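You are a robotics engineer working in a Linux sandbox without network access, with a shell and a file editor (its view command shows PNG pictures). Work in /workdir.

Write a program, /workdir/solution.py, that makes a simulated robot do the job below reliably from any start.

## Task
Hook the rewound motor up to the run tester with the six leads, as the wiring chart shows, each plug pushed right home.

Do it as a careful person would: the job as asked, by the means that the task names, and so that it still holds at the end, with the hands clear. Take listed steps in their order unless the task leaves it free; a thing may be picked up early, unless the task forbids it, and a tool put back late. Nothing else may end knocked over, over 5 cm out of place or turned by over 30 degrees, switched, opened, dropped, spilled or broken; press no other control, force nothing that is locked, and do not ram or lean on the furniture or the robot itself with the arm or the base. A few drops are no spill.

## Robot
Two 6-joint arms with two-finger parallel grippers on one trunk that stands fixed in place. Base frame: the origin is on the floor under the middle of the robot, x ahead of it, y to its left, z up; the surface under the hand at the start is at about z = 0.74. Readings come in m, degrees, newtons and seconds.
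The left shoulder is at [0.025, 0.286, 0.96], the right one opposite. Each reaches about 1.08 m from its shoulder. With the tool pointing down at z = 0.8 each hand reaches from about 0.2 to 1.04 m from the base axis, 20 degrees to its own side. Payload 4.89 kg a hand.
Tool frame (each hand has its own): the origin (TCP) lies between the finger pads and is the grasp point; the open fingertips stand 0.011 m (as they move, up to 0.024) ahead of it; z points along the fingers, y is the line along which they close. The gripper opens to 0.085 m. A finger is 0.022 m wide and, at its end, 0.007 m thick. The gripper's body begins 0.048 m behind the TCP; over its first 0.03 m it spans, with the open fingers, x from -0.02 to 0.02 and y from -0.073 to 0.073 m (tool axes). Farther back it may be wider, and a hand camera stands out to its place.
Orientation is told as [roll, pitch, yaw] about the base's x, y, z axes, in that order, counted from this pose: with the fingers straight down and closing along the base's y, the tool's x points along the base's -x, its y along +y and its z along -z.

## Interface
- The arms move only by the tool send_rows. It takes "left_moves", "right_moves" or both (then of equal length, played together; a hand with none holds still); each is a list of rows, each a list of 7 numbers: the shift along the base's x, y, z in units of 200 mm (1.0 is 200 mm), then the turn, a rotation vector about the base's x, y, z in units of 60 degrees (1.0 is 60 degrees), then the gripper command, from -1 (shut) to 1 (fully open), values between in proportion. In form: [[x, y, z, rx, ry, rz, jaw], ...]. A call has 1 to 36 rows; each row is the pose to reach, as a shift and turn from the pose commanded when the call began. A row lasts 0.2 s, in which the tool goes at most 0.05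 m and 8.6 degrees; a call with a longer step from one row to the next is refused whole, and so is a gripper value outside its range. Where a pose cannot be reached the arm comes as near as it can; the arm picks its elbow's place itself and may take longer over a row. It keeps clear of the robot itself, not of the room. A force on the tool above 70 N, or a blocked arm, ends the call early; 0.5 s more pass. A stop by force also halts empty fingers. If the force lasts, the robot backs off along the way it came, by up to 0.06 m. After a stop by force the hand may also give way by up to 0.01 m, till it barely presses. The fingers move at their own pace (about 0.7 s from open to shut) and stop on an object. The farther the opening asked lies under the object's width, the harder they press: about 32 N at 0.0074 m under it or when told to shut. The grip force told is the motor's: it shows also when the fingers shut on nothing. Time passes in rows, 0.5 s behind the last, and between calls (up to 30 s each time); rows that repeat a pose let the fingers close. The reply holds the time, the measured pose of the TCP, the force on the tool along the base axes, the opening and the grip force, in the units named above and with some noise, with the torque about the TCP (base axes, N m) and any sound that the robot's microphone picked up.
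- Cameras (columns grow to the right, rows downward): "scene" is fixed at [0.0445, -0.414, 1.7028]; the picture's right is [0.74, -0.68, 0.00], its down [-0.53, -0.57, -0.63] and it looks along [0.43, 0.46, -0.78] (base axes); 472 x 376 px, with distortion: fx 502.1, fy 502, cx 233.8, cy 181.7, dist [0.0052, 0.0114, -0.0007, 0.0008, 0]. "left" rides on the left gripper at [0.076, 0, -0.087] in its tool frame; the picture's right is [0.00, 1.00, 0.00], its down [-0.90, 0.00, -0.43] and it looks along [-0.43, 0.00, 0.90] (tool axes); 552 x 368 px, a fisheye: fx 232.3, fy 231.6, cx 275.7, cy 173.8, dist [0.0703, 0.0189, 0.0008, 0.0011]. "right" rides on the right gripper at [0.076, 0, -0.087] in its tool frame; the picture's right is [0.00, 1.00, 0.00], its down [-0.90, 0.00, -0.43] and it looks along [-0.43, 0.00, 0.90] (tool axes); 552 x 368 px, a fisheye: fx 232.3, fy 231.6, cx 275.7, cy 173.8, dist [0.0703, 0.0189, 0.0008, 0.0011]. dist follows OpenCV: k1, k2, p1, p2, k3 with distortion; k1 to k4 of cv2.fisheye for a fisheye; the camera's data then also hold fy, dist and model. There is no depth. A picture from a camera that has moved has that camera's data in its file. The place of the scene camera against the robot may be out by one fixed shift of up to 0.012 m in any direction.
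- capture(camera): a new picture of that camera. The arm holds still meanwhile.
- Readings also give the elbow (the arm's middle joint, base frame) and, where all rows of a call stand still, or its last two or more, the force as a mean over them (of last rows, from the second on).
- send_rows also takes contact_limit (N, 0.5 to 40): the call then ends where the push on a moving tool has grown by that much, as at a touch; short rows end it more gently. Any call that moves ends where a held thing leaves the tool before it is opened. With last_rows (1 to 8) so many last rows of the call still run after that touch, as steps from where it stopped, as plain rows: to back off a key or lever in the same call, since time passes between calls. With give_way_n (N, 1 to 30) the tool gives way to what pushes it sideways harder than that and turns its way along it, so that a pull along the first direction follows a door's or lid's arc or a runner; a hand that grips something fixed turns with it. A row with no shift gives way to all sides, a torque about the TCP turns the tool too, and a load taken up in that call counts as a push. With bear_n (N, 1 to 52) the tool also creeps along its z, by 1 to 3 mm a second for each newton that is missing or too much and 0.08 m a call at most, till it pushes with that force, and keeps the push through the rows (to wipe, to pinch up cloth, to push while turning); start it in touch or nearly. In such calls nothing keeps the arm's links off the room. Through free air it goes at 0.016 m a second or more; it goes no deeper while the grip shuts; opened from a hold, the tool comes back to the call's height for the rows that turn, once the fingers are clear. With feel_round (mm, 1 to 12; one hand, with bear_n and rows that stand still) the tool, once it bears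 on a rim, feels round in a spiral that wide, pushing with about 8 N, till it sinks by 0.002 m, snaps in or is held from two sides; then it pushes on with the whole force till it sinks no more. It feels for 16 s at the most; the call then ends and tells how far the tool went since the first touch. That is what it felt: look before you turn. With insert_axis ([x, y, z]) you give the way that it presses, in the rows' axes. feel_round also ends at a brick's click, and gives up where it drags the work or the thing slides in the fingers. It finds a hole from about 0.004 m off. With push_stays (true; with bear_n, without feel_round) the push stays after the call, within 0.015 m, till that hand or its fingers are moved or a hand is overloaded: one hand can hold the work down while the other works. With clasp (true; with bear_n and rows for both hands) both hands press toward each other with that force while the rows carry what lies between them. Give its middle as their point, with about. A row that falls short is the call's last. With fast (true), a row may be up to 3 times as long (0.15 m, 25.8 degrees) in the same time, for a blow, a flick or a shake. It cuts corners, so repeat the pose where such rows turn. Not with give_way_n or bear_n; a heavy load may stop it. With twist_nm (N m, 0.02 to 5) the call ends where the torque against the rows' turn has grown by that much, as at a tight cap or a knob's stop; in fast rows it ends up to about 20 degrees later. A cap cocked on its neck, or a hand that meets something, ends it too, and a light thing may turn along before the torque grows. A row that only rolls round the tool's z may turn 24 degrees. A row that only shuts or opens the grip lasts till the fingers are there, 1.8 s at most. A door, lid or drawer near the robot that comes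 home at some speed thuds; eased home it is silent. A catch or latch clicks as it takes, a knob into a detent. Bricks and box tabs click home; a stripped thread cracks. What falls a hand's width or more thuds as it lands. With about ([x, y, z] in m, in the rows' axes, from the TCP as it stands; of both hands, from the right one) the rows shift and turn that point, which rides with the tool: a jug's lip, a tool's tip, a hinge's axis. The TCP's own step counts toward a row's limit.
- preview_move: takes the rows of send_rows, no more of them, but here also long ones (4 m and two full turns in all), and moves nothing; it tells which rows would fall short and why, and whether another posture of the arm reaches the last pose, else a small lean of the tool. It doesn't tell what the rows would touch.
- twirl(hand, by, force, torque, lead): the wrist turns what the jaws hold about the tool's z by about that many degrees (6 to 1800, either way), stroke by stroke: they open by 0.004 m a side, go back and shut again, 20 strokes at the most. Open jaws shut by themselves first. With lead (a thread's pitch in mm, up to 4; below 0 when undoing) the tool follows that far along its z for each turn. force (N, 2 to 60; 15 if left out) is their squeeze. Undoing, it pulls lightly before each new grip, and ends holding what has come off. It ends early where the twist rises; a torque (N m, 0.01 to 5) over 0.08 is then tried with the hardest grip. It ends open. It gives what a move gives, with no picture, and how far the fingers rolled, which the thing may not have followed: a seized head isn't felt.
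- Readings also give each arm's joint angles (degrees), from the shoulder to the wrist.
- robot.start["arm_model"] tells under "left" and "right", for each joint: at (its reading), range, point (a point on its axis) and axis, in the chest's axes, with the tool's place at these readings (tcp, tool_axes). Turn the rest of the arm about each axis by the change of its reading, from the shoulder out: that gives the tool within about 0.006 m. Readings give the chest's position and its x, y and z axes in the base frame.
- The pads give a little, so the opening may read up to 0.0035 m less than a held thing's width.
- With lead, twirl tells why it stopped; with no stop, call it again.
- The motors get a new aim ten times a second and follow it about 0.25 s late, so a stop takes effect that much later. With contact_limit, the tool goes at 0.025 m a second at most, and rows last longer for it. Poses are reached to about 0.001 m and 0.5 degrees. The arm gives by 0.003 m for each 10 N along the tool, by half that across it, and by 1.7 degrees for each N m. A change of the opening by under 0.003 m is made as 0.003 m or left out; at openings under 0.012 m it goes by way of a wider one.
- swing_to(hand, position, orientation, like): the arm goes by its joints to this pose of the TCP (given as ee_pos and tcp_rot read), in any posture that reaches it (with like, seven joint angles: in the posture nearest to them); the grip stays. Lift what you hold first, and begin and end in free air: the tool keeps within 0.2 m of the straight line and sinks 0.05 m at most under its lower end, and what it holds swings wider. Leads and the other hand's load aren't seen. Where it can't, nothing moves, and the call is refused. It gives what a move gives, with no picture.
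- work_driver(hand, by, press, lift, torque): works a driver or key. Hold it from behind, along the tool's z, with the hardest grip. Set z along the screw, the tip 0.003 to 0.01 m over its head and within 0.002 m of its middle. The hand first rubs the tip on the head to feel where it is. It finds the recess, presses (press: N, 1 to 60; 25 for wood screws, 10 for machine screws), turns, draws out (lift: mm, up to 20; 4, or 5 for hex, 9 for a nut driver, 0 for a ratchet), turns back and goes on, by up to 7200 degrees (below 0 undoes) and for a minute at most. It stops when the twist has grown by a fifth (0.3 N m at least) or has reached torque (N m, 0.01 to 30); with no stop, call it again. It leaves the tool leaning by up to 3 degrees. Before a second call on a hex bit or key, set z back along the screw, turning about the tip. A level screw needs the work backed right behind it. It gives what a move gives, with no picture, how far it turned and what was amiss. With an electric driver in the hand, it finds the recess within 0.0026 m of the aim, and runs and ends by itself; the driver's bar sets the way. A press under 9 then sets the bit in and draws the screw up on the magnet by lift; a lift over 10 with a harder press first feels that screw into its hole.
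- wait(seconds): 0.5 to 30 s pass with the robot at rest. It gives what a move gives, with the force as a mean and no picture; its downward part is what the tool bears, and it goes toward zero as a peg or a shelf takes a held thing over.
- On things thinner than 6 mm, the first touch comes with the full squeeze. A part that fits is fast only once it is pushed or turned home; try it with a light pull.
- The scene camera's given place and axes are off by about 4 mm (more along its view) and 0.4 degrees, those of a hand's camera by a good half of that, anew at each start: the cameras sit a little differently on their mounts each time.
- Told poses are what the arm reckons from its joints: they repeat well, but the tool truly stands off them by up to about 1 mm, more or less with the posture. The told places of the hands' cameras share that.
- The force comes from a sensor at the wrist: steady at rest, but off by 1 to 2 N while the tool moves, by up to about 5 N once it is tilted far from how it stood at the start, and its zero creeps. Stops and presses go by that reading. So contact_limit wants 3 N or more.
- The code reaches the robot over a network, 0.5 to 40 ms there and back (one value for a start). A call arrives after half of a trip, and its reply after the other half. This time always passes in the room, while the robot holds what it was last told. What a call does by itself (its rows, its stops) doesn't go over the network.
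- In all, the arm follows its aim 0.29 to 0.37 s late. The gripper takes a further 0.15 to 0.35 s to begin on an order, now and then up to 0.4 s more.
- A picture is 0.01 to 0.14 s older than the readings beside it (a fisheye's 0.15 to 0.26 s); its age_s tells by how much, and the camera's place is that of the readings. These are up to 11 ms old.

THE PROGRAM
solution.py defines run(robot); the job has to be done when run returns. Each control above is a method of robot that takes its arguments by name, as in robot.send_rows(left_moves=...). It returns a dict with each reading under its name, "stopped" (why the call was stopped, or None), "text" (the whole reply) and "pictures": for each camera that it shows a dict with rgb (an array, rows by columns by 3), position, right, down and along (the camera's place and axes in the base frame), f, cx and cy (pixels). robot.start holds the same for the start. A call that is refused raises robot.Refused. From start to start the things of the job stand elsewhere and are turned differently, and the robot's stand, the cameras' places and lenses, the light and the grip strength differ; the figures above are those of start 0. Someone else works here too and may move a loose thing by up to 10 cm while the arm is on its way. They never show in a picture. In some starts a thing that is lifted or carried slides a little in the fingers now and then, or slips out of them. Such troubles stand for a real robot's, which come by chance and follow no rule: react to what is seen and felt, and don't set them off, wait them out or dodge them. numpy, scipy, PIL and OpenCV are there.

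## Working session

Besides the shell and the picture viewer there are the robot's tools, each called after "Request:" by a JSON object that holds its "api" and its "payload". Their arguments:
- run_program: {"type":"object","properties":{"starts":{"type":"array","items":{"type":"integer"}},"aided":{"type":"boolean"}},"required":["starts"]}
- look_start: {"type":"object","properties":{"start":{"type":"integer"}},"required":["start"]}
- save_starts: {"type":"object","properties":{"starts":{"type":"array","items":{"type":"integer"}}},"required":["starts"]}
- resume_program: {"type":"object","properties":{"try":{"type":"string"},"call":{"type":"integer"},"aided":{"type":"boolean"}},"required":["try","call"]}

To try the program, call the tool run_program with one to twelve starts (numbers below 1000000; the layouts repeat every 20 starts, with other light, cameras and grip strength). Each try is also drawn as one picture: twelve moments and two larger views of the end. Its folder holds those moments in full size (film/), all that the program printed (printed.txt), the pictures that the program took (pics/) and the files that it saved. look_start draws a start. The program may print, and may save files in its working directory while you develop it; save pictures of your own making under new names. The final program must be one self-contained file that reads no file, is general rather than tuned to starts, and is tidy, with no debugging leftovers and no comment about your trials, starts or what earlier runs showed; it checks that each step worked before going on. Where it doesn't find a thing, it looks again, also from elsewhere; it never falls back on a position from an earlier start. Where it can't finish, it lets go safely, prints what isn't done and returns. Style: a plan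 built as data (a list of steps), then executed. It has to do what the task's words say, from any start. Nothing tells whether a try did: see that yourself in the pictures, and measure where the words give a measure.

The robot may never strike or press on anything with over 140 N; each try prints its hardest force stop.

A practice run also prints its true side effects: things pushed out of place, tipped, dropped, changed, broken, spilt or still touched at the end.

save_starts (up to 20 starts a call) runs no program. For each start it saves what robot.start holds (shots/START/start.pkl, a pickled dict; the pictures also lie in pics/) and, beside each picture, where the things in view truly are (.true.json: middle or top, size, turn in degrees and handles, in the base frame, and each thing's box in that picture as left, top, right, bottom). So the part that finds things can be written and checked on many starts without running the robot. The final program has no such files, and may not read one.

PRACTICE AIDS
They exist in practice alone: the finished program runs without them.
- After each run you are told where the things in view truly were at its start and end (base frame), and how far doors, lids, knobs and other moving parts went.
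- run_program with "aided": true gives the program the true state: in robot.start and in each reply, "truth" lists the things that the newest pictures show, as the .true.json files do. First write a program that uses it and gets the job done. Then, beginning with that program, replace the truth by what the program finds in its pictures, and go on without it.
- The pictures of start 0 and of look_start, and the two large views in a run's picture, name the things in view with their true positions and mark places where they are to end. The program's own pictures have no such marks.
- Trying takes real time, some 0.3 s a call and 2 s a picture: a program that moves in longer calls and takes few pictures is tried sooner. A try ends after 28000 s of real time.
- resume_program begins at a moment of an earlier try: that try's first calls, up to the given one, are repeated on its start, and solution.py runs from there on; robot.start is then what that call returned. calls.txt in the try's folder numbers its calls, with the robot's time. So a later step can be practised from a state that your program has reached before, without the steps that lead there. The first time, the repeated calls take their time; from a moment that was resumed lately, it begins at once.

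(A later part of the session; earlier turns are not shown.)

```bash
cd /workdir && ls -la . src dev tmp | head -100 && wc -l src/*
```

```text
.:
total 100
drwxr-xr-x 10 agent agent  4096 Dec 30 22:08 .
drwxr-xr-x 22 root  root   4096 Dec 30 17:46 ..
drwxr-xr-x  2 agent agent  4096 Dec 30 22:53 __pycache__
drwxr-xr-x  2 agent agent  4096 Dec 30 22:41 dev
drwxr-xr-x  2 agent agent  4096 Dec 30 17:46 pics
drwxr-xr-x 29 agent agent  4096 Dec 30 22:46 runs
drwxr-xr-x 22 agent agent  4096 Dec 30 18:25 shots
-rw-r--r--  1 agent agent 54287 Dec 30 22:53 solution.py
drwxr-xr-x  2 agent agent  4096 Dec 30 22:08 src
drwxr-xr-x  3 agent agent  4096 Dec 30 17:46 start0
drwxr-xr-x  2 agent agent  4096 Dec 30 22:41 tmp

dev:
total 96
drwxr-xr-x  2 agent agent 4096 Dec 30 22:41 .
drwxr-xr-x 10 agent agent 4096 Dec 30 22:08 ..
-rw-r--r--  1 agent agent 2706 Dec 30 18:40 base.py
-rwxr-xr-x  1 agent agent  123 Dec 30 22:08 build.sh
-rw-r--r--  1 agent agent 1676 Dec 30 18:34 cam.py
-rw-r--r--  1 agent agent  536 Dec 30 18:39 crop.py
-rw-r--r--  1 agent agent  568 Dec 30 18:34 e1.py
-rw-r--r--  1 agent agent 1159 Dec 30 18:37 e2.py
-rw-r--r--  1 agent agent  951 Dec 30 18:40 e3.py
-rw-r--r--  1 agent agent 1096 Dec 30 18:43 e4.py
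-rw-r--r--  1 agent agent  518 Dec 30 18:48 e5.py
-rw-r--r--  1 agent agent 1025 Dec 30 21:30 e6.py
-rw-r--r--  1 agent agent  397 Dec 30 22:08 e7.py
-rw-r--r--  1 agent agent  547 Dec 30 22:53 e8.py
-rw-r--r--  1 agent agent  447 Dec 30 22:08 fake.py
-rw-r--r--  1 agent agent 1793 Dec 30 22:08 hooks.py
-rw-r--r--  1 agent agent 1625 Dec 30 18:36 kin.py
-rw-r--r--  1 agent agent  690 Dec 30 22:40 lg.py
-rw-r--r--  1 agent agent 1098 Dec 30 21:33 load.py
-rw-r--r--  1 agent agent  709 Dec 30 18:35 mont.py
-rw-r--r--  1 agent agent 1425 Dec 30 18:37 mv.py
-rw-r--r--  1 agent agent  877 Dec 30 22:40 pm.py
-rw-r--r--  1 agent agent 1198 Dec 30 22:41 res.py
-rw-r--r--  1 agent agent 1494 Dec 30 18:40 st.py

src:
total 68
drwxr-xr-x  2 agent agent  4096 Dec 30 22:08 .
drwxr-xr-x 10 agent agent  4096 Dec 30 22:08 ..
-rw-r--r--  1 agent agent  4482 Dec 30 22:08 10_head.py
-rw-r--r--  1 agent agent 10513 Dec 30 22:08 20_view.py
-rw-r--r--  1 agent agent  7789 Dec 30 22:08 30_plugs.py
-rw-r--r--  1 agent agent  7891 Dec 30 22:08 40_arm.py
-rw-r--r--  1 agent agent  6887 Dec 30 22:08 50_cell.py
-rw-r--r--  1 agent agent 12615 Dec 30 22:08 60_job.py

tmp:
total 42244
drwxr-xr-x  2 agent agent     4096 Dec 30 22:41 .
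drwxr-xr-x 10 agent agent     4096 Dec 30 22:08 ..
-rw-r--r--  1 agent agent      929 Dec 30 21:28 a.py
-rw-r--r--  1 agent agent     1767 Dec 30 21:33 ba.py
-rw-r--r--  1 agent agent   298709 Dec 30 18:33 lay.png
-rw-r--r--  1 agent agent   756676 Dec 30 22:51 m.png
-rw-r--r--  1 agent agent  2932230 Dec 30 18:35 m2.png
-rw-r--r--  1 agent agent      501 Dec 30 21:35 o.py
-rw-r--r--  1 agent agent      675 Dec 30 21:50 pl.py
-rw-r--r--  1 agent agent      634 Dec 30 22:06 pl2.py
-rw-r--r--  1 agent agent  2890130 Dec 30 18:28 sc0.png
-rw-r--r--  1 agent agent  3089638 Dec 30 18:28 sc1.png
-rw-r--r--  1 agent agent  2992269 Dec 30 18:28 sc2.png
-rw-r--r--  1 agent agent   933068 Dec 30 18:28 sc3.png
-rw-r--r--  1 agent agent     1770 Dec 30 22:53 state.py
-rw-r--r--  1 agent agent      780 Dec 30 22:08 t1.py
-rw-r--r--  1 agent agent 29313407 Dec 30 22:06 tiles.pkl
-rw-r--r--  1 agent agent     1257 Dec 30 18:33 tr.py
  124 src/10_head.py
  226 src/20_view.py
  141 src/30_plugs.py
  152 src/40_arm.py
  135 src/50_cell.py
  243 src/60_job.py
 1021 total
```

```bash
cd /workdir && cat src/10_head.py src/20_view.py
```

```text
"""Hook the motor up to the run tester with the six leads."""
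from collections import namedtuple

import cv2
import numpy as np
from scipy.optimize import least_squares
from scipy.spatial.transform import Rotation

# ---------------------------------------------------------------- the things of the job (metres)

TABLE = 0.74
PLUG_RADIUS, PIN, BODY, TAIL = 0.006, 0.016, 0.028, 0.010
CORD = 0.004
DISC_RADIUS = 0.009
COLOURS = ("red", "yellow", "green", "blue", "white")

# The wiring chart.
Lead = namedtuple("Lead", "colour motor tester")
LEADS = {
    "red": Lead("red", "U", "L1"),
    "yellow": Lead("yellow", "V", "L2"),
    "blue": Lead("blue", "W", "L3"),
    "green": Lead("green", "EARTH", "PE"),
    "first white": Lead("white", "P1", "T1"),
    "second white": Lead("white", "P2", "T2"),
}

# A device's frame: origin amid its sockets, x away from the robot, y to the left.
# Sockets are name: (x, y, colour); boxes are (x from, x to, y from, y to, height).
Model = namedtuple("Model", "height inward sockets boxes")
MODELS = {
    "motor": Model(
        0.1515, (0, 0, -1),
        {"U": (-0.023, 0.042, "red"), "V": (-0.023, 0.0, "yellow"), "W": (-0.023, -0.042, "blue"),
         "EARTH": (0.023, 0.042, "green"), "P1": (0.023, 0.0, "white"), "P2": (0.023, -0.042, "white")},
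        ((-0.046, 0.056, -0.067, 0.067, 0.151), (-0.066, 0.072, -0.118, 0.082, 0.125),
         (-0.008, 0.014, 0.082, 0.122, 0.075))),
    "tester": Model(
        0.051, (1, 0, 0),
        {"L1": (0, 0.090, "red"), "L2": (0, 0.054, "yellow"), "L3": (0, 0.018, "blue"),
         "PE": (0, -0.018, "green"), "T1": (0, -0.054, "white"), "T2": (0, -0.090, "white")},
        ((0.0, 0.14, -0.114, 0.114, 0.12),)),
}

# ---------------------------------------------------------------- geometry

UP = np.array([0.0, 0.0, 1.0])


def unit(v):
    v = np.asarray(v, float)
    return v / np.linalg.norm(v)


def heading(degrees):
    return np.array([np.cos(np.radians(degrees)), np.sin(np.radians(degrees)), 0.0])


def bearing(v):
    return float(np.degrees(np.arctan2(v[1], v[0])))


def wrap(degrees):
    return (degrees + 180.0) % 360.0 - 180.0


def turn(vector):
    """The rotation matrix of a rotation vector in radians."""
    return cv2.Rodrigues(np.asarray(vector, float))[0]


def turn_between(a, b):
    """The rotation vector, in radians, that takes orientation a to orientation b."""
    return Rotation.from_matrix(b @ a.T).as_rotvec()


def tool_frame(z, towards_x):
    z = unit(z)
    x = unit(towards_x - z * (towards_x @ z))
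    return np.column_stack([x, np.cross(z, x), z])


class Device:
    """The motor or the tester, standing on the table at (x, y) and turned by yaw degrees."""

    def __init__(self, name, x, y, yaw):
        self.name, self.model = name, MODELS[name]
        self.pose = np.array([x, y, yaw], float)
        self.origin = np.array([x, y, TABLE])
        self.axes = np.column_stack([heading(yaw), heading(yaw + 90), UP])
        self.inward = self.axes @ self.model.inward
        across = self.axes[:, 1]
        self.face_axes = across, np.cross(self.inward, across)

    def point(self, x, y, height=0.0):
        return self.origin + self.axes @ (x, y, height)

    def socket(self, name):
        x, y, _ = self.model.sockets[name]
        return self.point(x, y, self.model.height)

    def corners(self):
        return [np.array([self.point(x, y, z) for x in b[:2] for y in b[2:4] for z in (0, b[4])])
                for b in self.model.boxes]

    def distance(self, points):
        """The distance of each point from the device's boxes."""
        local = (np.atleast_2d(points) - self.origin) @ self.axes
        gaps = [np.maximum(np.maximum((b[0], b[2], -1) - local, local - (b[1], b[3], b[4])), 0)
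                for b in self.model.boxes]
        return np.min([np.linalg.norm(g, axis=1) for g in gaps], axis=0)

    def hides(self, points, eye, margin=0.003):
        """Which of the points the device covers, seen from the eye."""
        local = (points - self.origin) @ self.axes
        sight = (eye - points) @ self.axes + 1e-9
        hidden = False
        for b in self.model.boxes:
            low = (np.array([b[0], b[2], -1]) - margin - local) / sight
            high = (np.array([b[1], b[3], b[4]]) + margin - local) / sight
            enter, leave = np.minimum(low, high).max(-1), np.maximum(low, high).min(-1)
            hidden = hidden | ((enter < leave) & (leave > 0) & (enter < 1))
        return hidden


# ---------------------------------------------------------------- pictures

class View:
    """A picture and its camera; mount is the camera's measured error (shift, turn) in its own axes."""

    def __init__(self, picture, mount=np.zeros(6), rgb=None):
        self.picture = picture
        told = Rotation.from_matrix(
            np.column_stack([picture["right"], picture["down"], picture["along"]])).as_matrix()
        self.position = np.asarray(picture["position"]) + told @ mount[:3]
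        self.axes = told @ turn(mount[3:])
        self.rgb = white_balanced(picture["rgb"]) if rgb is None else rgb

    def remounted(self, mount):
        return View(self.picture, mount, self.rgb)

    def project(self, points):
        p, k = self.picture, self.picture["dist"]
        x, y, z = np.moveaxis((points - self.position) @ self.axes, -1, 0)
        radius = np.hypot(x, y) + 1e-9
        angle = np.arctan2(radius, z)
        if p["model"] == "fisheye":
            s = angle ** 2
            bent = angle * (1 + s * (k[0] + s * (k[1] + s * (k[2] + s * k[3]))))
        else:
            flat = np.tan(np.minimum(angle, 1.2))
            bent = flat * (1 + flat ** 2 * (k[0] + flat ** 2 * k[1]))
        return np.stack([p["cx"] + p["f"] * bent * x / radius, p["cy"] + p["fy"] * bent * y / radius], -1)

    def sample(self, points):
        """The colours at a two-dimensional array of points; black outside the picture."""
        pixels = self.project(points).astype(np.float32)
        return np.maximum(cv2.remap(self.rgb, pixels[..., 0], pixels[..., 1], cv2.INTER_CUBIC), 0)


class Grid:
    """A level raster: rows run along x, columns along y."""

    def __init__(self, x_range, y_range, z, step):
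        self.xs, self.ys = np.arange(*x_range, step), np.arange(*y_range, step)
        self.z, self.step, self.shape = z, step, (len(self.xs), len(self.ys))

    def points(self):
        x, y = np.meshgrid(self.xs, self.ys, indexing="ij")
        return np.stack([x, y, np.full_like(x, self.z)], -1)

    def pixel(self, points):
        points = np.asarray(points)
        return np.stack([points[..., 1] - self.ys[0], points[..., 0] - self.xs[0]], -1) / self.step

    def point(self, column, row):
        return np.array([self.xs[0] + row * self.step, self.ys[0] + column * self.step, self.z])

    def read(self, image, points):
        pixels = self.pixel(points).astype(np.float32)
        flat = pixels.reshape(-1, pixels.shape[-2], 2)
        return cv2.remap(image, flat[..., 0], flat[..., 1], cv2.INTER_LINEAR).reshape(pixels.shape[:-1])

    def blur(self, image, width):
        return cv2.GaussianBlur(image, (0, 0), width / self.step)

    def disc(self, diameter):
        size = int(diameter / self.step) | 1
        return cv2.getStructuringElement(cv2.MORPH_ELLIPSE, (size, size))


def white_balanced(rgb):
    """The picture scaled so that its many grey surfaces come out neutral."""
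    rgb = rgb.astype(np.float32)
    pixels = rgb[::3, ::3].reshape(-1, 3)
    pixels = pixels[(pixels.min(1) > 70) & (pixels.max(1) < 245)]
    gain = np.ones(3, np.float32)
    for tolerance in (0.25, 0.14, 0.09):
        scaled = pixels * gain
        grey = pixels[np.ptp(scaled, axis=1) < tolerance * scaled.max(1)]
        if len(grey) > 100:
            gain = np.median(grey.mean(1, keepdims=True) / grey, axis=0).astype(np.float32)
    return rgb * gain


def tints(rgb):
    """How strongly each pixel shows each of the leads' four hues, about 1 for the pure hue."""
    r, g, b = np.moveaxis(rgb, -1, 0)
    top = np.maximum(np.maximum(r, g), b) + 20
    return {"red": (r - g - 1.5 * np.abs(g - b)) / top / 0.45,
            "yellow": (g - b - 0.8 * np.abs(r - g)) / top / 0.42,
            "green": (g - np.maximum(r, b)) / top / 0.32,
            "blue": np.minimum((b - r) / 0.58, (b - g) / 0.36) / top}


# ---------------------------------------------------------------- finding the devices

def search_device(name, views):
    """Likely places of a device, best first, from the pattern of its coloured sockets."""
    model = MODELS[name]
    grid = Grid((0.3, 1.0), (-0.55, 0.6), TABLE + model.height, 0.003)
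    points = grid.points()
    maps = {colour: 0 for colour in COLOURS[:4]}
    for view in views:
        for colour, tint in tints(view.sample(points)).items():
            tint = np.clip(tint, 0, 1)
            spot = grid.blur(tint, 0.004) - grid.blur(tint, 0.013)
            maps[colour] = maps[colour] + cv2.dilate(np.clip(spot, 0, 0.35), grid.disc(0.009))
    found = []
    for yaw in range(-45, 46, 3):
        device, score = Device(name, 0, 0, yaw), 0
        for socket, (_, _, colour) in model.sockets.items():
            if colour != "white":
                shift = np.rint(device.socket(socket)[:2] / grid.step).astype(int)
                score = score + np.sqrt(np.roll(maps[colour], tuple(-shift), (0, 1)))
        row, column = np.unravel_index(np.argmax(score), score.shape)
        found.append((score[row, column], Device(name, *grid.point(column, row)[:2], yaw)))
    best = []
    for _, device in sorted(found, key=lambda f: -f[0]):
        if all(np.linalg.norm(device.origin - other.origin) > 0.02 for other in best):
            best.append(device)
    return best[:3]


def find_disc(view, device, socket, reach):
    """The pixel of a socket's centre, from the round edge of its disc, or None."""
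    centre, (u, v) = device.socket(socket), device.face_axes
    sight = view.position - centre
    if -sight @ device.inward < 0.17 * np.linalg.norm(sight):
        return None
    step, half = 0.0004, int((reach + 0.015) / 0.0004)
    ticks = np.arange(-half, half + 1) * step
    patch = view.sample(centre + ticks[None, :, None] * u + ticks[:, None, None] * v)
    patch = cv2.GaussianBlur(patch, (0, 0), 1.0)
    angles = np.linspace(0, 2 * np.pi, 40, endpoint=False)
    spokes = np.column_stack([np.cos(angles), np.sin(angles)])
    colour = device.model.sockets[socket][2]
    if colour != "white":
        image = np.clip(tints(patch)[colour], 0, 1.3)
    else:
        image = patch.min(-1) / (np.percentile(patch.min(-1), 95) + 1)

    def along_spokes(places, radii):
        at = (places[:, None, None] + radii[None, None, :, None] / step * spokes[None, :, None]).astype(np.float32)
        flat = at.reshape(len(places), -1, 2)
        return cv2.remap(image, flat[..., 0], flat[..., 1], cv2.INTER_LINEAR).reshape(at.shape[:-1])

    offsets = np.arange(-reach, reach + 1e-6, 0.0008) / step
    places = half + np.stack(np.meshgrid(offsets, offsets), -1).reshape(-1, 2)
    faint = colour == "white" and device.name == "tester"
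    if faint:
        rings = along_spokes(places, np.array([0.001, 0.006]))
        scores = np.sort(rings[..., 1], axis=1)[:, 8] - rings[..., 0].mean(1)
    else:
        rings = along_spokes(places, DISC_RADIUS + np.array([-0.002, 0.002]))
        scores = np.minimum(rings[..., 0] - rings[..., 1], 0.5).mean(1)
    place = places[np.argmax(scores)]
    if scores.max() < 0.15:
        return None
    radii = np.arange(0.0005, 0.006, 0.0002) if faint else np.arange(0.0062, 0.012, 0.0002)
    for _ in range(2):
        slope = np.gradient(along_spokes(place[None], radii)[0], axis=1) * (1 if faint else -1)
        weights = np.maximum(slope - 0.5 * slope.max(1, keepdims=True), 0) + 1e-9
        edge = weights @ radii / weights.sum(1)
        sharp = slope.max(1) > 0.25 * np.percentile(slope.max(1), 75)
        if sharp.sum() < 24:
            return None
        terms = np.column_stack([spokes, np.ones(len(spokes))])[sharp]
        fit = least_squares(lambda c: (terms @ c - edge[sharp]) / 0.0003, [0, 0, np.median(edge)], loss="cauchy")
        place = place + fit.x[:2] / step
    if (np.abs(fit.fun) < 2).sum() < 24 or abs(fit.x[2] - (0.0026 if faint else DISC_RADIUS)) > 0.0012:
        return None
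    x, y = (place - half) * step
    return view.project(centre + x * u + y * v)


def find_discs(view, device, reach):
    """(view, socket, pixel) for each socket whose disc shows within reach of its expected place."""
    found = [(view, socket, find_disc(view, device, socket, reach)) for socket in device.model.sockets]
    return [f for f in found if f[2] is not None]


def misfit(device, sightings):
    return np.array([view.project(device.socket(socket)) - pixel for view, socket, pixel in sightings])


def fit_device(device, sightings, stiffness=0.02):
    """The device where the sightings put it, and the number of sightings that agree."""
    if not sightings:
        return device, 0

    def residuals(pose):
        drift = (pose - device.pose) * (1000, 1000, 1) * stiffness
        return np.r_[misfit(Device(device.name, *pose), sightings).ravel(), drift]

    pose = least_squares(residuals, device.pose, x_scale=(0.001, 0.001, 1), loss="soft_l1").x
    pose = least_squares(residuals, pose, x_scale=(0.001, 0.001, 1), loss="cauchy").x
    fitted = Device(device.name, *pose)
    return fitted, int((np.linalg.norm(misfit(fitted, sightings), axis=1) < 3).sum())


def locate_device(name, views):
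    """The device as found in these views without any earlier knowledge, or None."""
    fits = [fit_device(guess, [s for view in views for s in find_discs(view, guess, 0.009)])
            for guess in search_device(name, views)]
    device, agreeing = max(fits, key=lambda fit: fit[1])
    return device if agreeing >= 4 else None



def calibrate(devices, sightings):
    """The cameras' mount errors and the devices' places that fit (side, device name, sighting) best."""
    sides, names = ("left", "right"), list(devices)

    def unpack(values):
        return (dict(zip(sides, values[:12].reshape(2, 6))),
                {name: Device(name, *pose) for name, pose in zip(names, values[12:].reshape(-1, 3))})

    def residuals(values):
        mounts, placed = unpack(values)
        views = {view: view.remounted(mounts[side]) for side, view in {(s[0], s[2][0]) for s in sightings}}
        errors = [views[view].project(placed[name].socket(socket)) - pixel
                  for _, name, (view, socket, pixel) in sightings]
        return np.r_[np.ravel(errors) / 0.6, values[:12] / np.tile([0.002] * 3 + [0.004] * 3, 2)]

    values = np.r_[np.zeros(12), np.ravel([devices[name].pose for name in names])]
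    scale = np.r_[np.full(12, 0.001), np.tile([0.001, 0.001, 0.3], len(names))]
    for loss in ("soft_l1", "cauchy"):
        values = least_squares(residuals, values, x_scale=scale, loss=loss, f_scale=1.5).x
    return unpack(values)
```

```bash
cd /workdir && cat src/30_plugs.py src/40_arm.py src/50_cell.py
```

```text
# ---------------------------------------------------------------- finding plugs and cords

# A lying plug: the middle of its body, the way its pin points, and how well it matched.
Plug = namedtuple("Plug", "colour centre azimuth score")


def distinct(plugs, apart):
    """The best of the sightings, each plug once."""
    kept = []
    for plug in sorted(plugs, key=lambda plug: -plug.score):
        offsets = [(plug.centre - other.centre) @ np.array([heading(other.azimuth) / 2, heading(other.azimuth + 90)]).T
                   for other in kept]
        if all(np.linalg.norm(offset) > apart for offset in offsets):
            kept.append(plug)
    return kept


def plug_outline():
    """Sample points round a plug (along and across, from its body's middle), and how far it covers each."""
    along, across = (a.ravel() for a in np.meshgrid(np.arange(-12, 11) * 0.002, np.arange(-8, 9) * 0.00125))
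    off_pin = (along < BODY / 2) | (np.abs(across) > 0.003)
    along, across = along[off_pin], across[off_pin]

    def box(back, front, half_width):
        inside = np.minimum(np.minimum(along - back, front - along), half_width - np.abs(across))
        return np.clip(0.5 + inside / 0.0035, 0, 1)

    return along, across, np.maximum(box(-BODY / 2, BODY / 2, PLUG_RADIUS), box(-1, 0, 0.0035))


ALONG, ACROSS, COVER = plug_outline()
SPINE = (np.abs(ALONG) < 0.011) & (np.abs(ACROSS) < 0.002)
FLANKS = [(np.abs(ALONG) < 0.011) & (np.abs(ACROSS - side) < 0.0005) for side in (-0.00375, 0.00375)]


class Flat:
    """A view laid flat at the height of a lying plug, with a map of each lead colour."""

    def __init__(self, view, centre, half, devices, step=0.001, z=TABLE + PLUG_RADIUS):
        self.view = view
        self.grid = grid = Grid((centre[0] - half, centre[0] + half), (centre[1] - half, centre[1] + half), z, step)
        points = grid.points()
        self.rgb = view.sample(points)
        self.seen = cv2.resize(self.in_sight(points[1::3, 1::3], devices).astype(np.uint8), grid.shape[::-1]) > 0
        white, self.bench = self.whiteness()
        self.maps = {"white": white}
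        for colour, tint in tints(self.rgb).items():
            tint = np.clip(tint, 0, 1) * self.seen
            self.maps[colour] = tint - cv2.morphologyEx(grid.blur(tint, 0.001), cv2.MORPH_OPEN, grid.disc(0.035))
        self.busy = (np.max(list(self.maps.values()), axis=0) > 0.45).astype(np.float32)

    def in_sight(self, points, devices):
        """Which of the points show in the picture, covered neither by the gripper nor by a device."""
        column, row = np.moveaxis(self.view.project(points) - (self.view.picture["cx"], self.view.picture["cy"]), -1, 0)
        sight = points - self.view.position
        seen = ((row > 3 - self.view.picture["cy"]) & (row < 14 + 0.45 * np.maximum(np.abs(column) - 60, 0))
                & (np.hypot(column, row) < 260) & (-sight[..., 2] > 0.58 * np.linalg.norm(sight, axis=-1)))
        for device in devices:
            seen &= ~device.hides(points, self.view.position)
        return seen

    def whiteness(self):
        """How white each place is against the bench round it, and where the bench is."""
        light = self.rgb.min(-1)
        grey = self.seen & (np.ptp(self.rgb, axis=-1) < 0.14 * light)
        if grey.sum() < 100:
            return np.zeros_like(light), grey
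        grey &= light > 0.5 * np.median(light[grey])
        share = self.grid.blur(grey.astype(np.float32), 0.012)
        filled = np.where(grey, light, self.grid.blur(light * grey, 0.012) / (share + 1e-9))
        ground = cv2.medianBlur(np.clip(filled, 0, 255).astype(np.uint8), int(0.05 / self.grid.step) | 1) + np.float32(0)
        span = np.maximum(np.minimum(0.4 * ground, 0.75 * (250 - ground)), 25)
        bench = share > 0.4 * self.grid.blur(self.seen.astype(np.float32), 0.012)
        return np.clip((light - ground) / span, 0, 1.2) * (bench & self.seen), bench

    def match(self, colour, poses):
        """How well a plug at each pose (x, y, azimuth) explains the colour's map, up to 1."""
        x, y, angle = poses[:, :1], poses[:, 1:2], np.radians(poses[:, 2:])
        points = np.stack([x + ALONG * np.cos(angle) - ACROSS * np.sin(angle),
                           y + ALONG * np.sin(angle) + ACROSS * np.cos(angle)], -1)
        values = self.grid.read(self.maps[colour], points)
        flanks = np.minimum(*(values[:, flank].mean(1) for flank in FLANKS))
        stoutness = flanks / np.maximum(values[:, SPINE].mean(1), 0.7)
        values -= values.mean(1, keepdims=True)
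        likeness = values @ unit(COVER - COVER.mean()) / np.sqrt((values ** 2).sum(1) + 0.005 * len(COVER))
        return likeness * np.clip(stoutness / 0.7, 0.1, 1)

    def refine(self, colour, pose):
        moves = np.stack(np.meshgrid(*[(-1, 0, 1)] * 3), -1).reshape(-1, 3)
        for size in (2, 2, 1, 1, 1, 0.5, 0.5, 0.25, 0.25):
            poses = pose + moves * size * (0.001, 0.001, 3)
            scores = self.match(colour, poses)
            pose = poses[np.argmax(scores)]
        return pose, scores.max()

    def cord_behind(self, colour, pose):
        """How plainly a cord leaves the tail of a plug at that pose."""
        tail = np.r_[pose[:2], 0] - heading(pose[2]) * (BODY / 2 + TAIL / 2)
        rays = np.array([tail - np.outer(np.arange(0.008, 0.026, 0.003), heading(pose[2] + bend))
                         for bend in range(-30, 31, 5)])
        return np.minimum(self.grid.read(self.maps[colour], rays), 0.5).mean(1).max() / 0.5

    def plugs(self, colour):
        """The lying plugs of that colour, best first."""
        grid, found = self.grid, []
        solid = grid.blur(self.maps[colour], 0.003)
        peaks = (solid > 0.3) & (solid == cv2.dilate(solid, grid.disc(0.012))) & self.bench
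        rows, columns = np.nonzero(peaks)
        shifts = np.arange(-3, 4) * 0.003
        trials = np.stack(np.meshgrid(shifts, shifts, np.arange(0, 360, 15)), -1).reshape(-1, 3)
        for i in np.argsort(-solid[rows, columns])[:24]:
            poses = trials + np.r_[grid.point(columns[i], rows[i])[:2], 0]
            scores = self.match(colour, poses)
            if scores.max() < 0.5:
                continue
            along_best = np.abs(wrap(poses[:, 2] - poses[np.argmax(scores), 2])) < 90
            for way in (along_best, ~along_best):
                pose, score = self.refine(colour, poses[np.argmax(scores * way)])
                score *= 0.75 + 0.25 * self.cord_behind(colour, pose)
                found.append(Plug(colour, np.r_[pose[:2], grid.z], wrap(pose[2]), float(score)))
        return distinct([plug for plug in found if plug.score > 0.65], 0.01)

    def shows(self, point):
        """Whether the point and the bench close round it are in the view."""
        ring = point + 0.03 * np.array([heading(angle) for angle in range(0, 360, 45)])
        return self.grid.read(self.seen.astype(np.float32), ring).min() > 0.5

    def clutter(self, plug, hold, skew, opening):
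        """How much lies where the fingers would come down beside the plug, and their best shift sideways."""
        ahead, across = heading(plug.azimuth + skew), heading(plug.azimuth + skew + 90)
        spot = plug.centre + (BODY / 2 - hold.back) * heading(plug.azimuth)
        reach = opening / 2 + 0.009
        u, v = (a.reshape(-1, 1) for a in np.meshgrid(np.arange(-0.009, 0.0091, 0.0015), np.arange(-reach, reach, 0.001)))
        amounts = []
        for aside in (0, -0.002, 0.002):
            points = spot + u * ahead + (v + aside) * across
            beside = np.abs((points - plug.centre) @ heading(plug.azimuth + 90)) > PLUG_RADIUS + 0.0025
            amounts.append((self.grid.read(self.busy, points[beside]).sum() / 50 + 20 * abs(aside), aside))
        return min(amounts)

# ---------------------------------------------------------------- the arms

JOINTS = [0, 1, 3, 4, 5, 6]
TOOL_DOWN = np.diag([-1.0, 1.0, -1.0])
FULL_OPENING = 0.085
CAMERA = np.array([0.076, 0.0, -0.087])
FINGER_CORNER = np.array([-0.011, 0.0, 0.0235])
# Balls (x, y, z, radius) that cover the nearly shut gripper; the first FINGER_BALLS are its fingertips.
FINGER_BALLS = 4
GRIPPER = np.array(
    [(0, s * y, z, r) for y, z, r in ((0.008, 0.012, 0.012), (0.012, -0.010, 0.014), (0.026, -0.027, 0.015),
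                                      (0.040, -0.044, 0.014), (0.053, -0.062, 0.015), (0.028, -0.072, 0.024))
     for s in (-1, 1)]
    + [(0, 0, -0.10, 0.04), (0, 0, -0.14, 0.04), (0, 0, -0.18, 0.043), (0, 0, -0.242, 0.06),
       (0.083, 0, -0.102, 0.028), (0.05, 0, -0.12, 0.015)])

Pose = namedtuple("Pose", "position rotation")


def shifted(pose, shift):
    return Pose(pose.position + shift, pose.rotation)


class Kinematics:
    """One arm's joints, in the posture family that it starts in."""

    def __init__(self, start, side):
        model, chest = start["arm_model"][side], np.array(start["chest position"])
        self.home = np.radians(model["at"])[JOINTS]
        self.limits = np.radians(model["range"])[JOINTS]
        self.points = np.array(model["point"])[JOINTS] + chest
        self.axes = np.array([unit(model["axis"][j]) for j in JOINTS])
        self.tool = Pose(np.array(model["tcp"]) + chest,
                         Rotation.from_matrix(np.array(model["tool_axes"]).T).as_matrix())

    def forward(self, joints):
        """The tool's pose, and a point on and the direction of each joint's axis."""
        rotation, shift, points, axes = np.eye(3), np.zeros(3), np.empty((6, 3)), np.empty((6, 3))
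        for i, change in enumerate(joints - self.home):
            points[i], axes[i] = rotation @ self.points[i] + shift, rotation @ self.axes[i]
            rotation = rotation @ turn(self.axes[i] * change)
            shift = points[i] - rotation @ self.points[i]
        return Pose(rotation @ self.tool.position + shift, rotation @ self.tool.rotation), points, axes

    def inverse(self, pose, near=None):
        """The joints that reach the pose well inside their ranges, or None."""
        joints = np.array(self.home if near is None else near)
        for _ in range(40):
            now, points, axes = self.forward(joints)
            error = np.r_[pose.position - now.position, 0.3 * cv2.Rodrigues(pose.rotation @ now.rotation.T)[0][:, 0]]
            if np.linalg.norm(error) < 2e-4:
                if near is None:
                    joints[5] = np.radians(wrap(np.degrees(joints[5])))
                margin = np.minimum(joints - self.limits[:, 0], self.limits[:, 1] - joints)
                regular = joints[2] > np.radians(22) and np.radians(22) < joints[4] < np.radians(158)
                return joints if regular and margin.min() > np.radians(2.5) else None
            jacobian = np.vstack([np.cross(axes, now.position - points).T, 0.3 * axes.T])
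            change = np.linalg.solve(jacobian.T @ jacobian + 1e-4 * np.eye(6), jacobian.T @ error)
            joints += change * min(1, 0.5 / np.abs(change).max())
        return None

    def balls(self, joints):
        """Balls (x, y, z, radius) that cover the gripper and the arm."""
        pose, points, axes = self.forward(joints)
        gripper = np.column_stack([pose.position + GRIPPER[:, :3] @ pose.rotation.T, GRIPPER[:, 3]])
        upper_end = points[2] + axes[1] * ((points[1] - points[2]) @ axes[1])
        links = [(points[1], upper_end, 0.07, 5), (points[2], points[3], 0.06, 7), (points[3], points[4], 0.06, 3)]
        return np.vstack([gripper] + [np.column_stack([np.linspace(a, b, n), np.full(n, radius)])
                                      for a, b, radius, n in links])


class Hand:
    """One arm: what it was last told and what it last read."""

    def __init__(self, robot, side):
        self.side, self.arm = side, Kinematics(robot.start, side)
        self.mount = np.zeros(6)
        self.hold = None
        self.read(robot.start)
        self.pose, self.jaw = self.measured, 2 * min(self.opening / FULL_OPENING, 1) - 1

    def read(self, reply):
        side = self.side
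        rotation = Rotation.from_euler("xyz", reply[side + "_tcp_rot"], degrees=True).as_matrix() @ TOOL_DOWN
        self.measured = Pose(np.array(reply[side + "_ee_pos"]), rotation)
        self.joints = np.radians(reply[side + "_joint angles"])[JOINTS]
        self.force = np.array(reply[side + "_ft_force"])
        self.opening = reply[side + "_opening"]

    def set_opening(self, opening):
        self.jaw = 2 * opening / FULL_OPENING - 1

    def rows(self, poses):
        return [[*((pose.position - self.pose.position) / 0.2).tolist(),
                 *(np.degrees(turn_between(self.pose.rotation, pose.rotation)) / 60).tolist(), float(self.jaw)]
                for pose in poses]

    def astray(self):
        """Whether the tool stands noticeably off the pose that it was told."""
        return (np.linalg.norm(self.measured.position - self.pose.position) > 0.01
                or np.linalg.norm(turn_between(self.measured.rotation, self.pose.rotation)) > np.radians(4))


def between(a, b, share):
    return Pose(a.position + (b.position - a.position) * share,
                turn(turn_between(a.rotation, b.rotation) * share) @ a.rotation)


def paced(poses, step=0.04, angle=8.0):
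    """Evenly spaced rows along a line of poses, none longer than step metres or angle degrees."""
    marks = np.cumsum([0] + [max(np.linalg.norm(b.position - a.position) / step,
                                 np.degrees(np.linalg.norm(turn_between(a.rotation, b.rotation))) / angle, 1e-6)
                             for a, b in zip(poses, poses[1:])])
    places = np.interp(np.linspace(0, marks[-1], int(np.ceil(marks[-1])) + 1)[1:], marks, np.arange(len(poses)))
    firsts = np.minimum(places.astype(int), len(poses) - 2)
    return [between(poses[i], poses[i + 1], place - i) for i, place in zip(firsts, places)]


def facing(azimuth, tilt):
    """The tool leaning tilt degrees from straight down, its fingers and its camera towards the azimuth."""
    ahead, tilt = heading(azimuth), np.radians(tilt)
    return tool_frame(ahead * np.sin(tilt) - UP * np.cos(tilt), ahead)


def viewpoint(target, distance, rotation):
    """The pose from which the hand's camera sees the target in the part of the picture free of fingers."""
    return Pose(target - rotation @ (CAMERA + distance * np.array([-0.21, 0, 0.98])), rotation)



class Hold:
    """How a plug sits in the fingers: their tilt when they took it and how far behind its front they grip."""

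    def __init__(self, tilt, back, lift=0.0007):
        self.tilt, self.back = tilt, back
        self.pin = np.array([np.cos(np.radians(tilt)), 0, np.sin(np.radians(tilt))])
        self.under = np.array([-self.pin[2], 0, self.pin[0]])
        self.tip = FINGER_CORNER - (PLUG_RADIUS - lift) * self.under + (back + PIN) * self.pin

    def lying(self, plug, skew=0.0, aside=0.0):
        """The tool's pose, fingertips on the bench, about a lying plug."""
        rotation = facing(plug.azimuth + skew, self.tilt)
        spot = plug.centre + (BODY / 2 - self.back) * heading(plug.azimuth) + aside * rotation[:, 1]
        return Pose(np.r_[spot[:2], TABLE] - rotation @ FINGER_CORNER, rotation)

    def entering(self, device, socket, spin, depth=0.0):
        """The tool's pose, spun about the pin by spin degrees, with the pin that deep in the socket."""
        upright = device.axes[:, 0] if abs(device.inward[2]) > 0.5 else -UP
        under = turn(np.radians(spin) * device.inward) @ upright
        rotation = tool_frame(self.pin[2] * device.inward + self.pin[0] * under, device.inward)
        return Pose(device.socket(socket) + depth * device.inward - rotation @ self.tip, rotation)

# ---------------------------------------------------------------- moving about the bench

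TRUNK_RADIUS = 0.13


class Setback(Exception):
    """A step did not work this time."""


class Cell:
    """Both hands, what is known to stand on the bench, and safe moves among it."""

    def __init__(self, robot):
        self.robot = robot
        self.hands = {side: Hand(robot, side) for side in ("left", "right")}
        self.devices = {}
        self.plugged = {}

    def other(self, hand):
        return self.hands["right" if hand.side == "left" else "left"]

    def middle(self):
        return np.mean([device.origin for device in self.devices.values()], axis=0)

    def look(self, hand):
        return View(self.robot.capture(camera=hand.side)["pictures"][hand.side], hand.mount)

    def play(self, paths, **options):
        """Send each hand along its rows of poses; returns the reply."""
        count = max(len(path) for path in paths.values())
        calls = -(-count // 36)
        size = -(-count // calls)
        for first in range(0, count, size):
            parts = {hand: [path[min(i, len(path) - 1)] for i in range(first, min(first + size, count))]
                     for hand, path in paths.items()}
            reply = self.robot.send_rows(**{hand.side + "_moves": hand.rows(part) for hand, part in parts.items()},
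                                         **options)
            for hand in self.hands.values():
                hand.read(reply)
            for hand, part in parts.items():
                hand.pose = part[-1]
                if reply["stopped"] or "bear_n" in options or hand.astray():
                    hand.pose = hand.measured
            if reply["stopped"]:
                break
        return reply

    def move(self, hand, *poses, step=0.04, rest=0, **options):
        """Move straight through the poses and stay there for rest more rows."""
        return self.play({hand: paced([hand.pose, *poses], step) + [poses[-1]] * rest}, **options)

    def set_fingers(self, hand, opening):
        hand.set_opening(opening)
        return self.play({hand: [hand.pose]})

    def clearance(self, hand, joints, fingers=True, cords=False, alone=False):
        """The least gap between the arm and the room, the devices, the plugs in them and the other arm."""
        balls = hand.arm.balls(joints)
        centres, radii = balls[:, :3], balls[:, 3]
        gaps = [centres[FINGER_BALLS:, 2] - radii[FINGER_BALLS:] - TABLE,
                (np.hypot(centres[:, 0], centres[:, 1]) - radii - TRUNK_RADIUS)[:len(GRIPPER)]]
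        if not alone:
            other = self.other(hand)
            others = other.arm.balls(other.joints)
            gaps.append((np.linalg.norm(centres[:, None] - others[:, :3], axis=2) - others[:, 3]).min(1) - radii - 0.02)
        if len(self.devices) == len(MODELS):
            x, y, z = (centres - self.middle()).T
            chart = np.column_stack([0.17 + 0.25 * np.maximum(z - 0.1, 0) - x, np.abs(y) - 0.28, z - 0.48])
            gaps += [np.linalg.norm(np.maximum(chart, 0), axis=1) - radii, 0.675 - y - radii, 0.45 - x - radii]
        if not fingers:
            centres, radii = centres[FINGER_BALLS:], radii[FINGER_BALLS:]
        elif hand.hold:
            tool = hand.arm.forward(joints)[0]
            centres, radii = np.vstack([centres, tool.position + tool.rotation @ hand.hold.tip]), np.r_[radii, 0.008]
        gaps += [device.distance(centres) - radii for device in self.devices.values()]
        for name, socket in self.plugged:
            device = self.devices[name]
            for out, radius in [(0.008, 0.007), (0.022, 0.007), (0.034, 0.005)] + [(0.055, 0.025)] * cords:
                gaps.append(np.linalg.norm(centres - device.socket(socket) + out * device.inward, axis=1)
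                            - radii - radius)
        return min(gap.min() for gap in gaps)

    def room_at(self, hand, pose, **options):
        """The clearance at a pose, with the other arm out of the way; minus one where it is out of reach."""
        joints = hand.arm.inverse(pose)
        return -1.0 if joints is None else self.clearance(hand, joints, alone=True, **options)

    def route(self, hand, goal, height):
        """A line of poses to the goal that keeps clear of everything and crosses at that height or more."""
        start, first, last = hand.pose, hand.joints, hand.arm.inverse(goal)
        if last is None:
            raise Setback("a pose is out of reach")
        shares = np.linspace(0, 1, 13)
        blends = [first + (last - first) * share for share in shares]
        rotations = [hand.arm.forward(joints)[0].rotation for joints in blends]
        rotations[0], rotations[-1] = start.rotation, goal.rotation
        ends = [self.clearance(hand, joints, cords=True) for joints in (first, last)]
        best, best_gap = None, -np.inf
        for rise, bow in [(0, 0), (0.04, 0), (0.02, 0.06), (0.08, 0), (0.08, 0.08), (0.13, 0), (0.13, 0.12),
                          (0.2, 0), (0.2, 0.12), (0.28, 0.06)]:
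            a, b = (np.r_[p.position[:2], max(p.position[2], height + rise)] for p in (start, goal))
            crossing = [Pose(a + (b - a) * share + np.sin(np.pi * share) * np.array([-bow, 0, rise / 2]), rotation)
                        for share, rotation in zip(shares, rotations)]
            line = [start, between(start, crossing[0], 0.5), *crossing, between(crossing[-1], goal, 0.5), goal]
            gap, joints = np.inf, first
            for i, pose in enumerate(line[1:-1]):
                joints = hand.arm.inverse(pose, joints)
                if joints is None:
                    gap = -np.inf
                    break
                wanted = min(0.015, ends[0] - 0.002 if i < 3 else 1, ends[1] - 0.002 if i > len(line) - 6 else 1)
                gap = min(gap, self.clearance(hand, joints, cords=True) - wanted)
            if gap > best_gap:
                best, best_gap = line, gap
            if gap >= 0:
                break
        if best_gap < -0.012:
            raise Setback("no clear way for the %s hand" % hand.side)
        return best

    def travel(self, goals, height=TABLE + 0.1, rest=2):
        """Take each hand to its goal by a clear route."""
        paths = {hand: paced(self.route(hand, goal, height)) + [goal] * rest for hand, goal in goals.items()}
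        reply = self.play(paths)
        for hand, goal in goals.items():
            if reply["stopped"] or np.linalg.norm(hand.measured.position - goal.position) > 0.01:
                raise Setback("the %s hand did not arrive: %s" % (hand.side, reply["stopped"]))

    def park(self, hand):
        side = 1 if hand.side == "left" else -1
        goal = Pose(np.array([0.36, 0.36 if side > 0 else -0.60, 1.24]), facing(180, 0))
        if np.linalg.norm(hand.pose.position - goal.position) > 0.02:
            self.travel({hand: goal}, rest=0)
```

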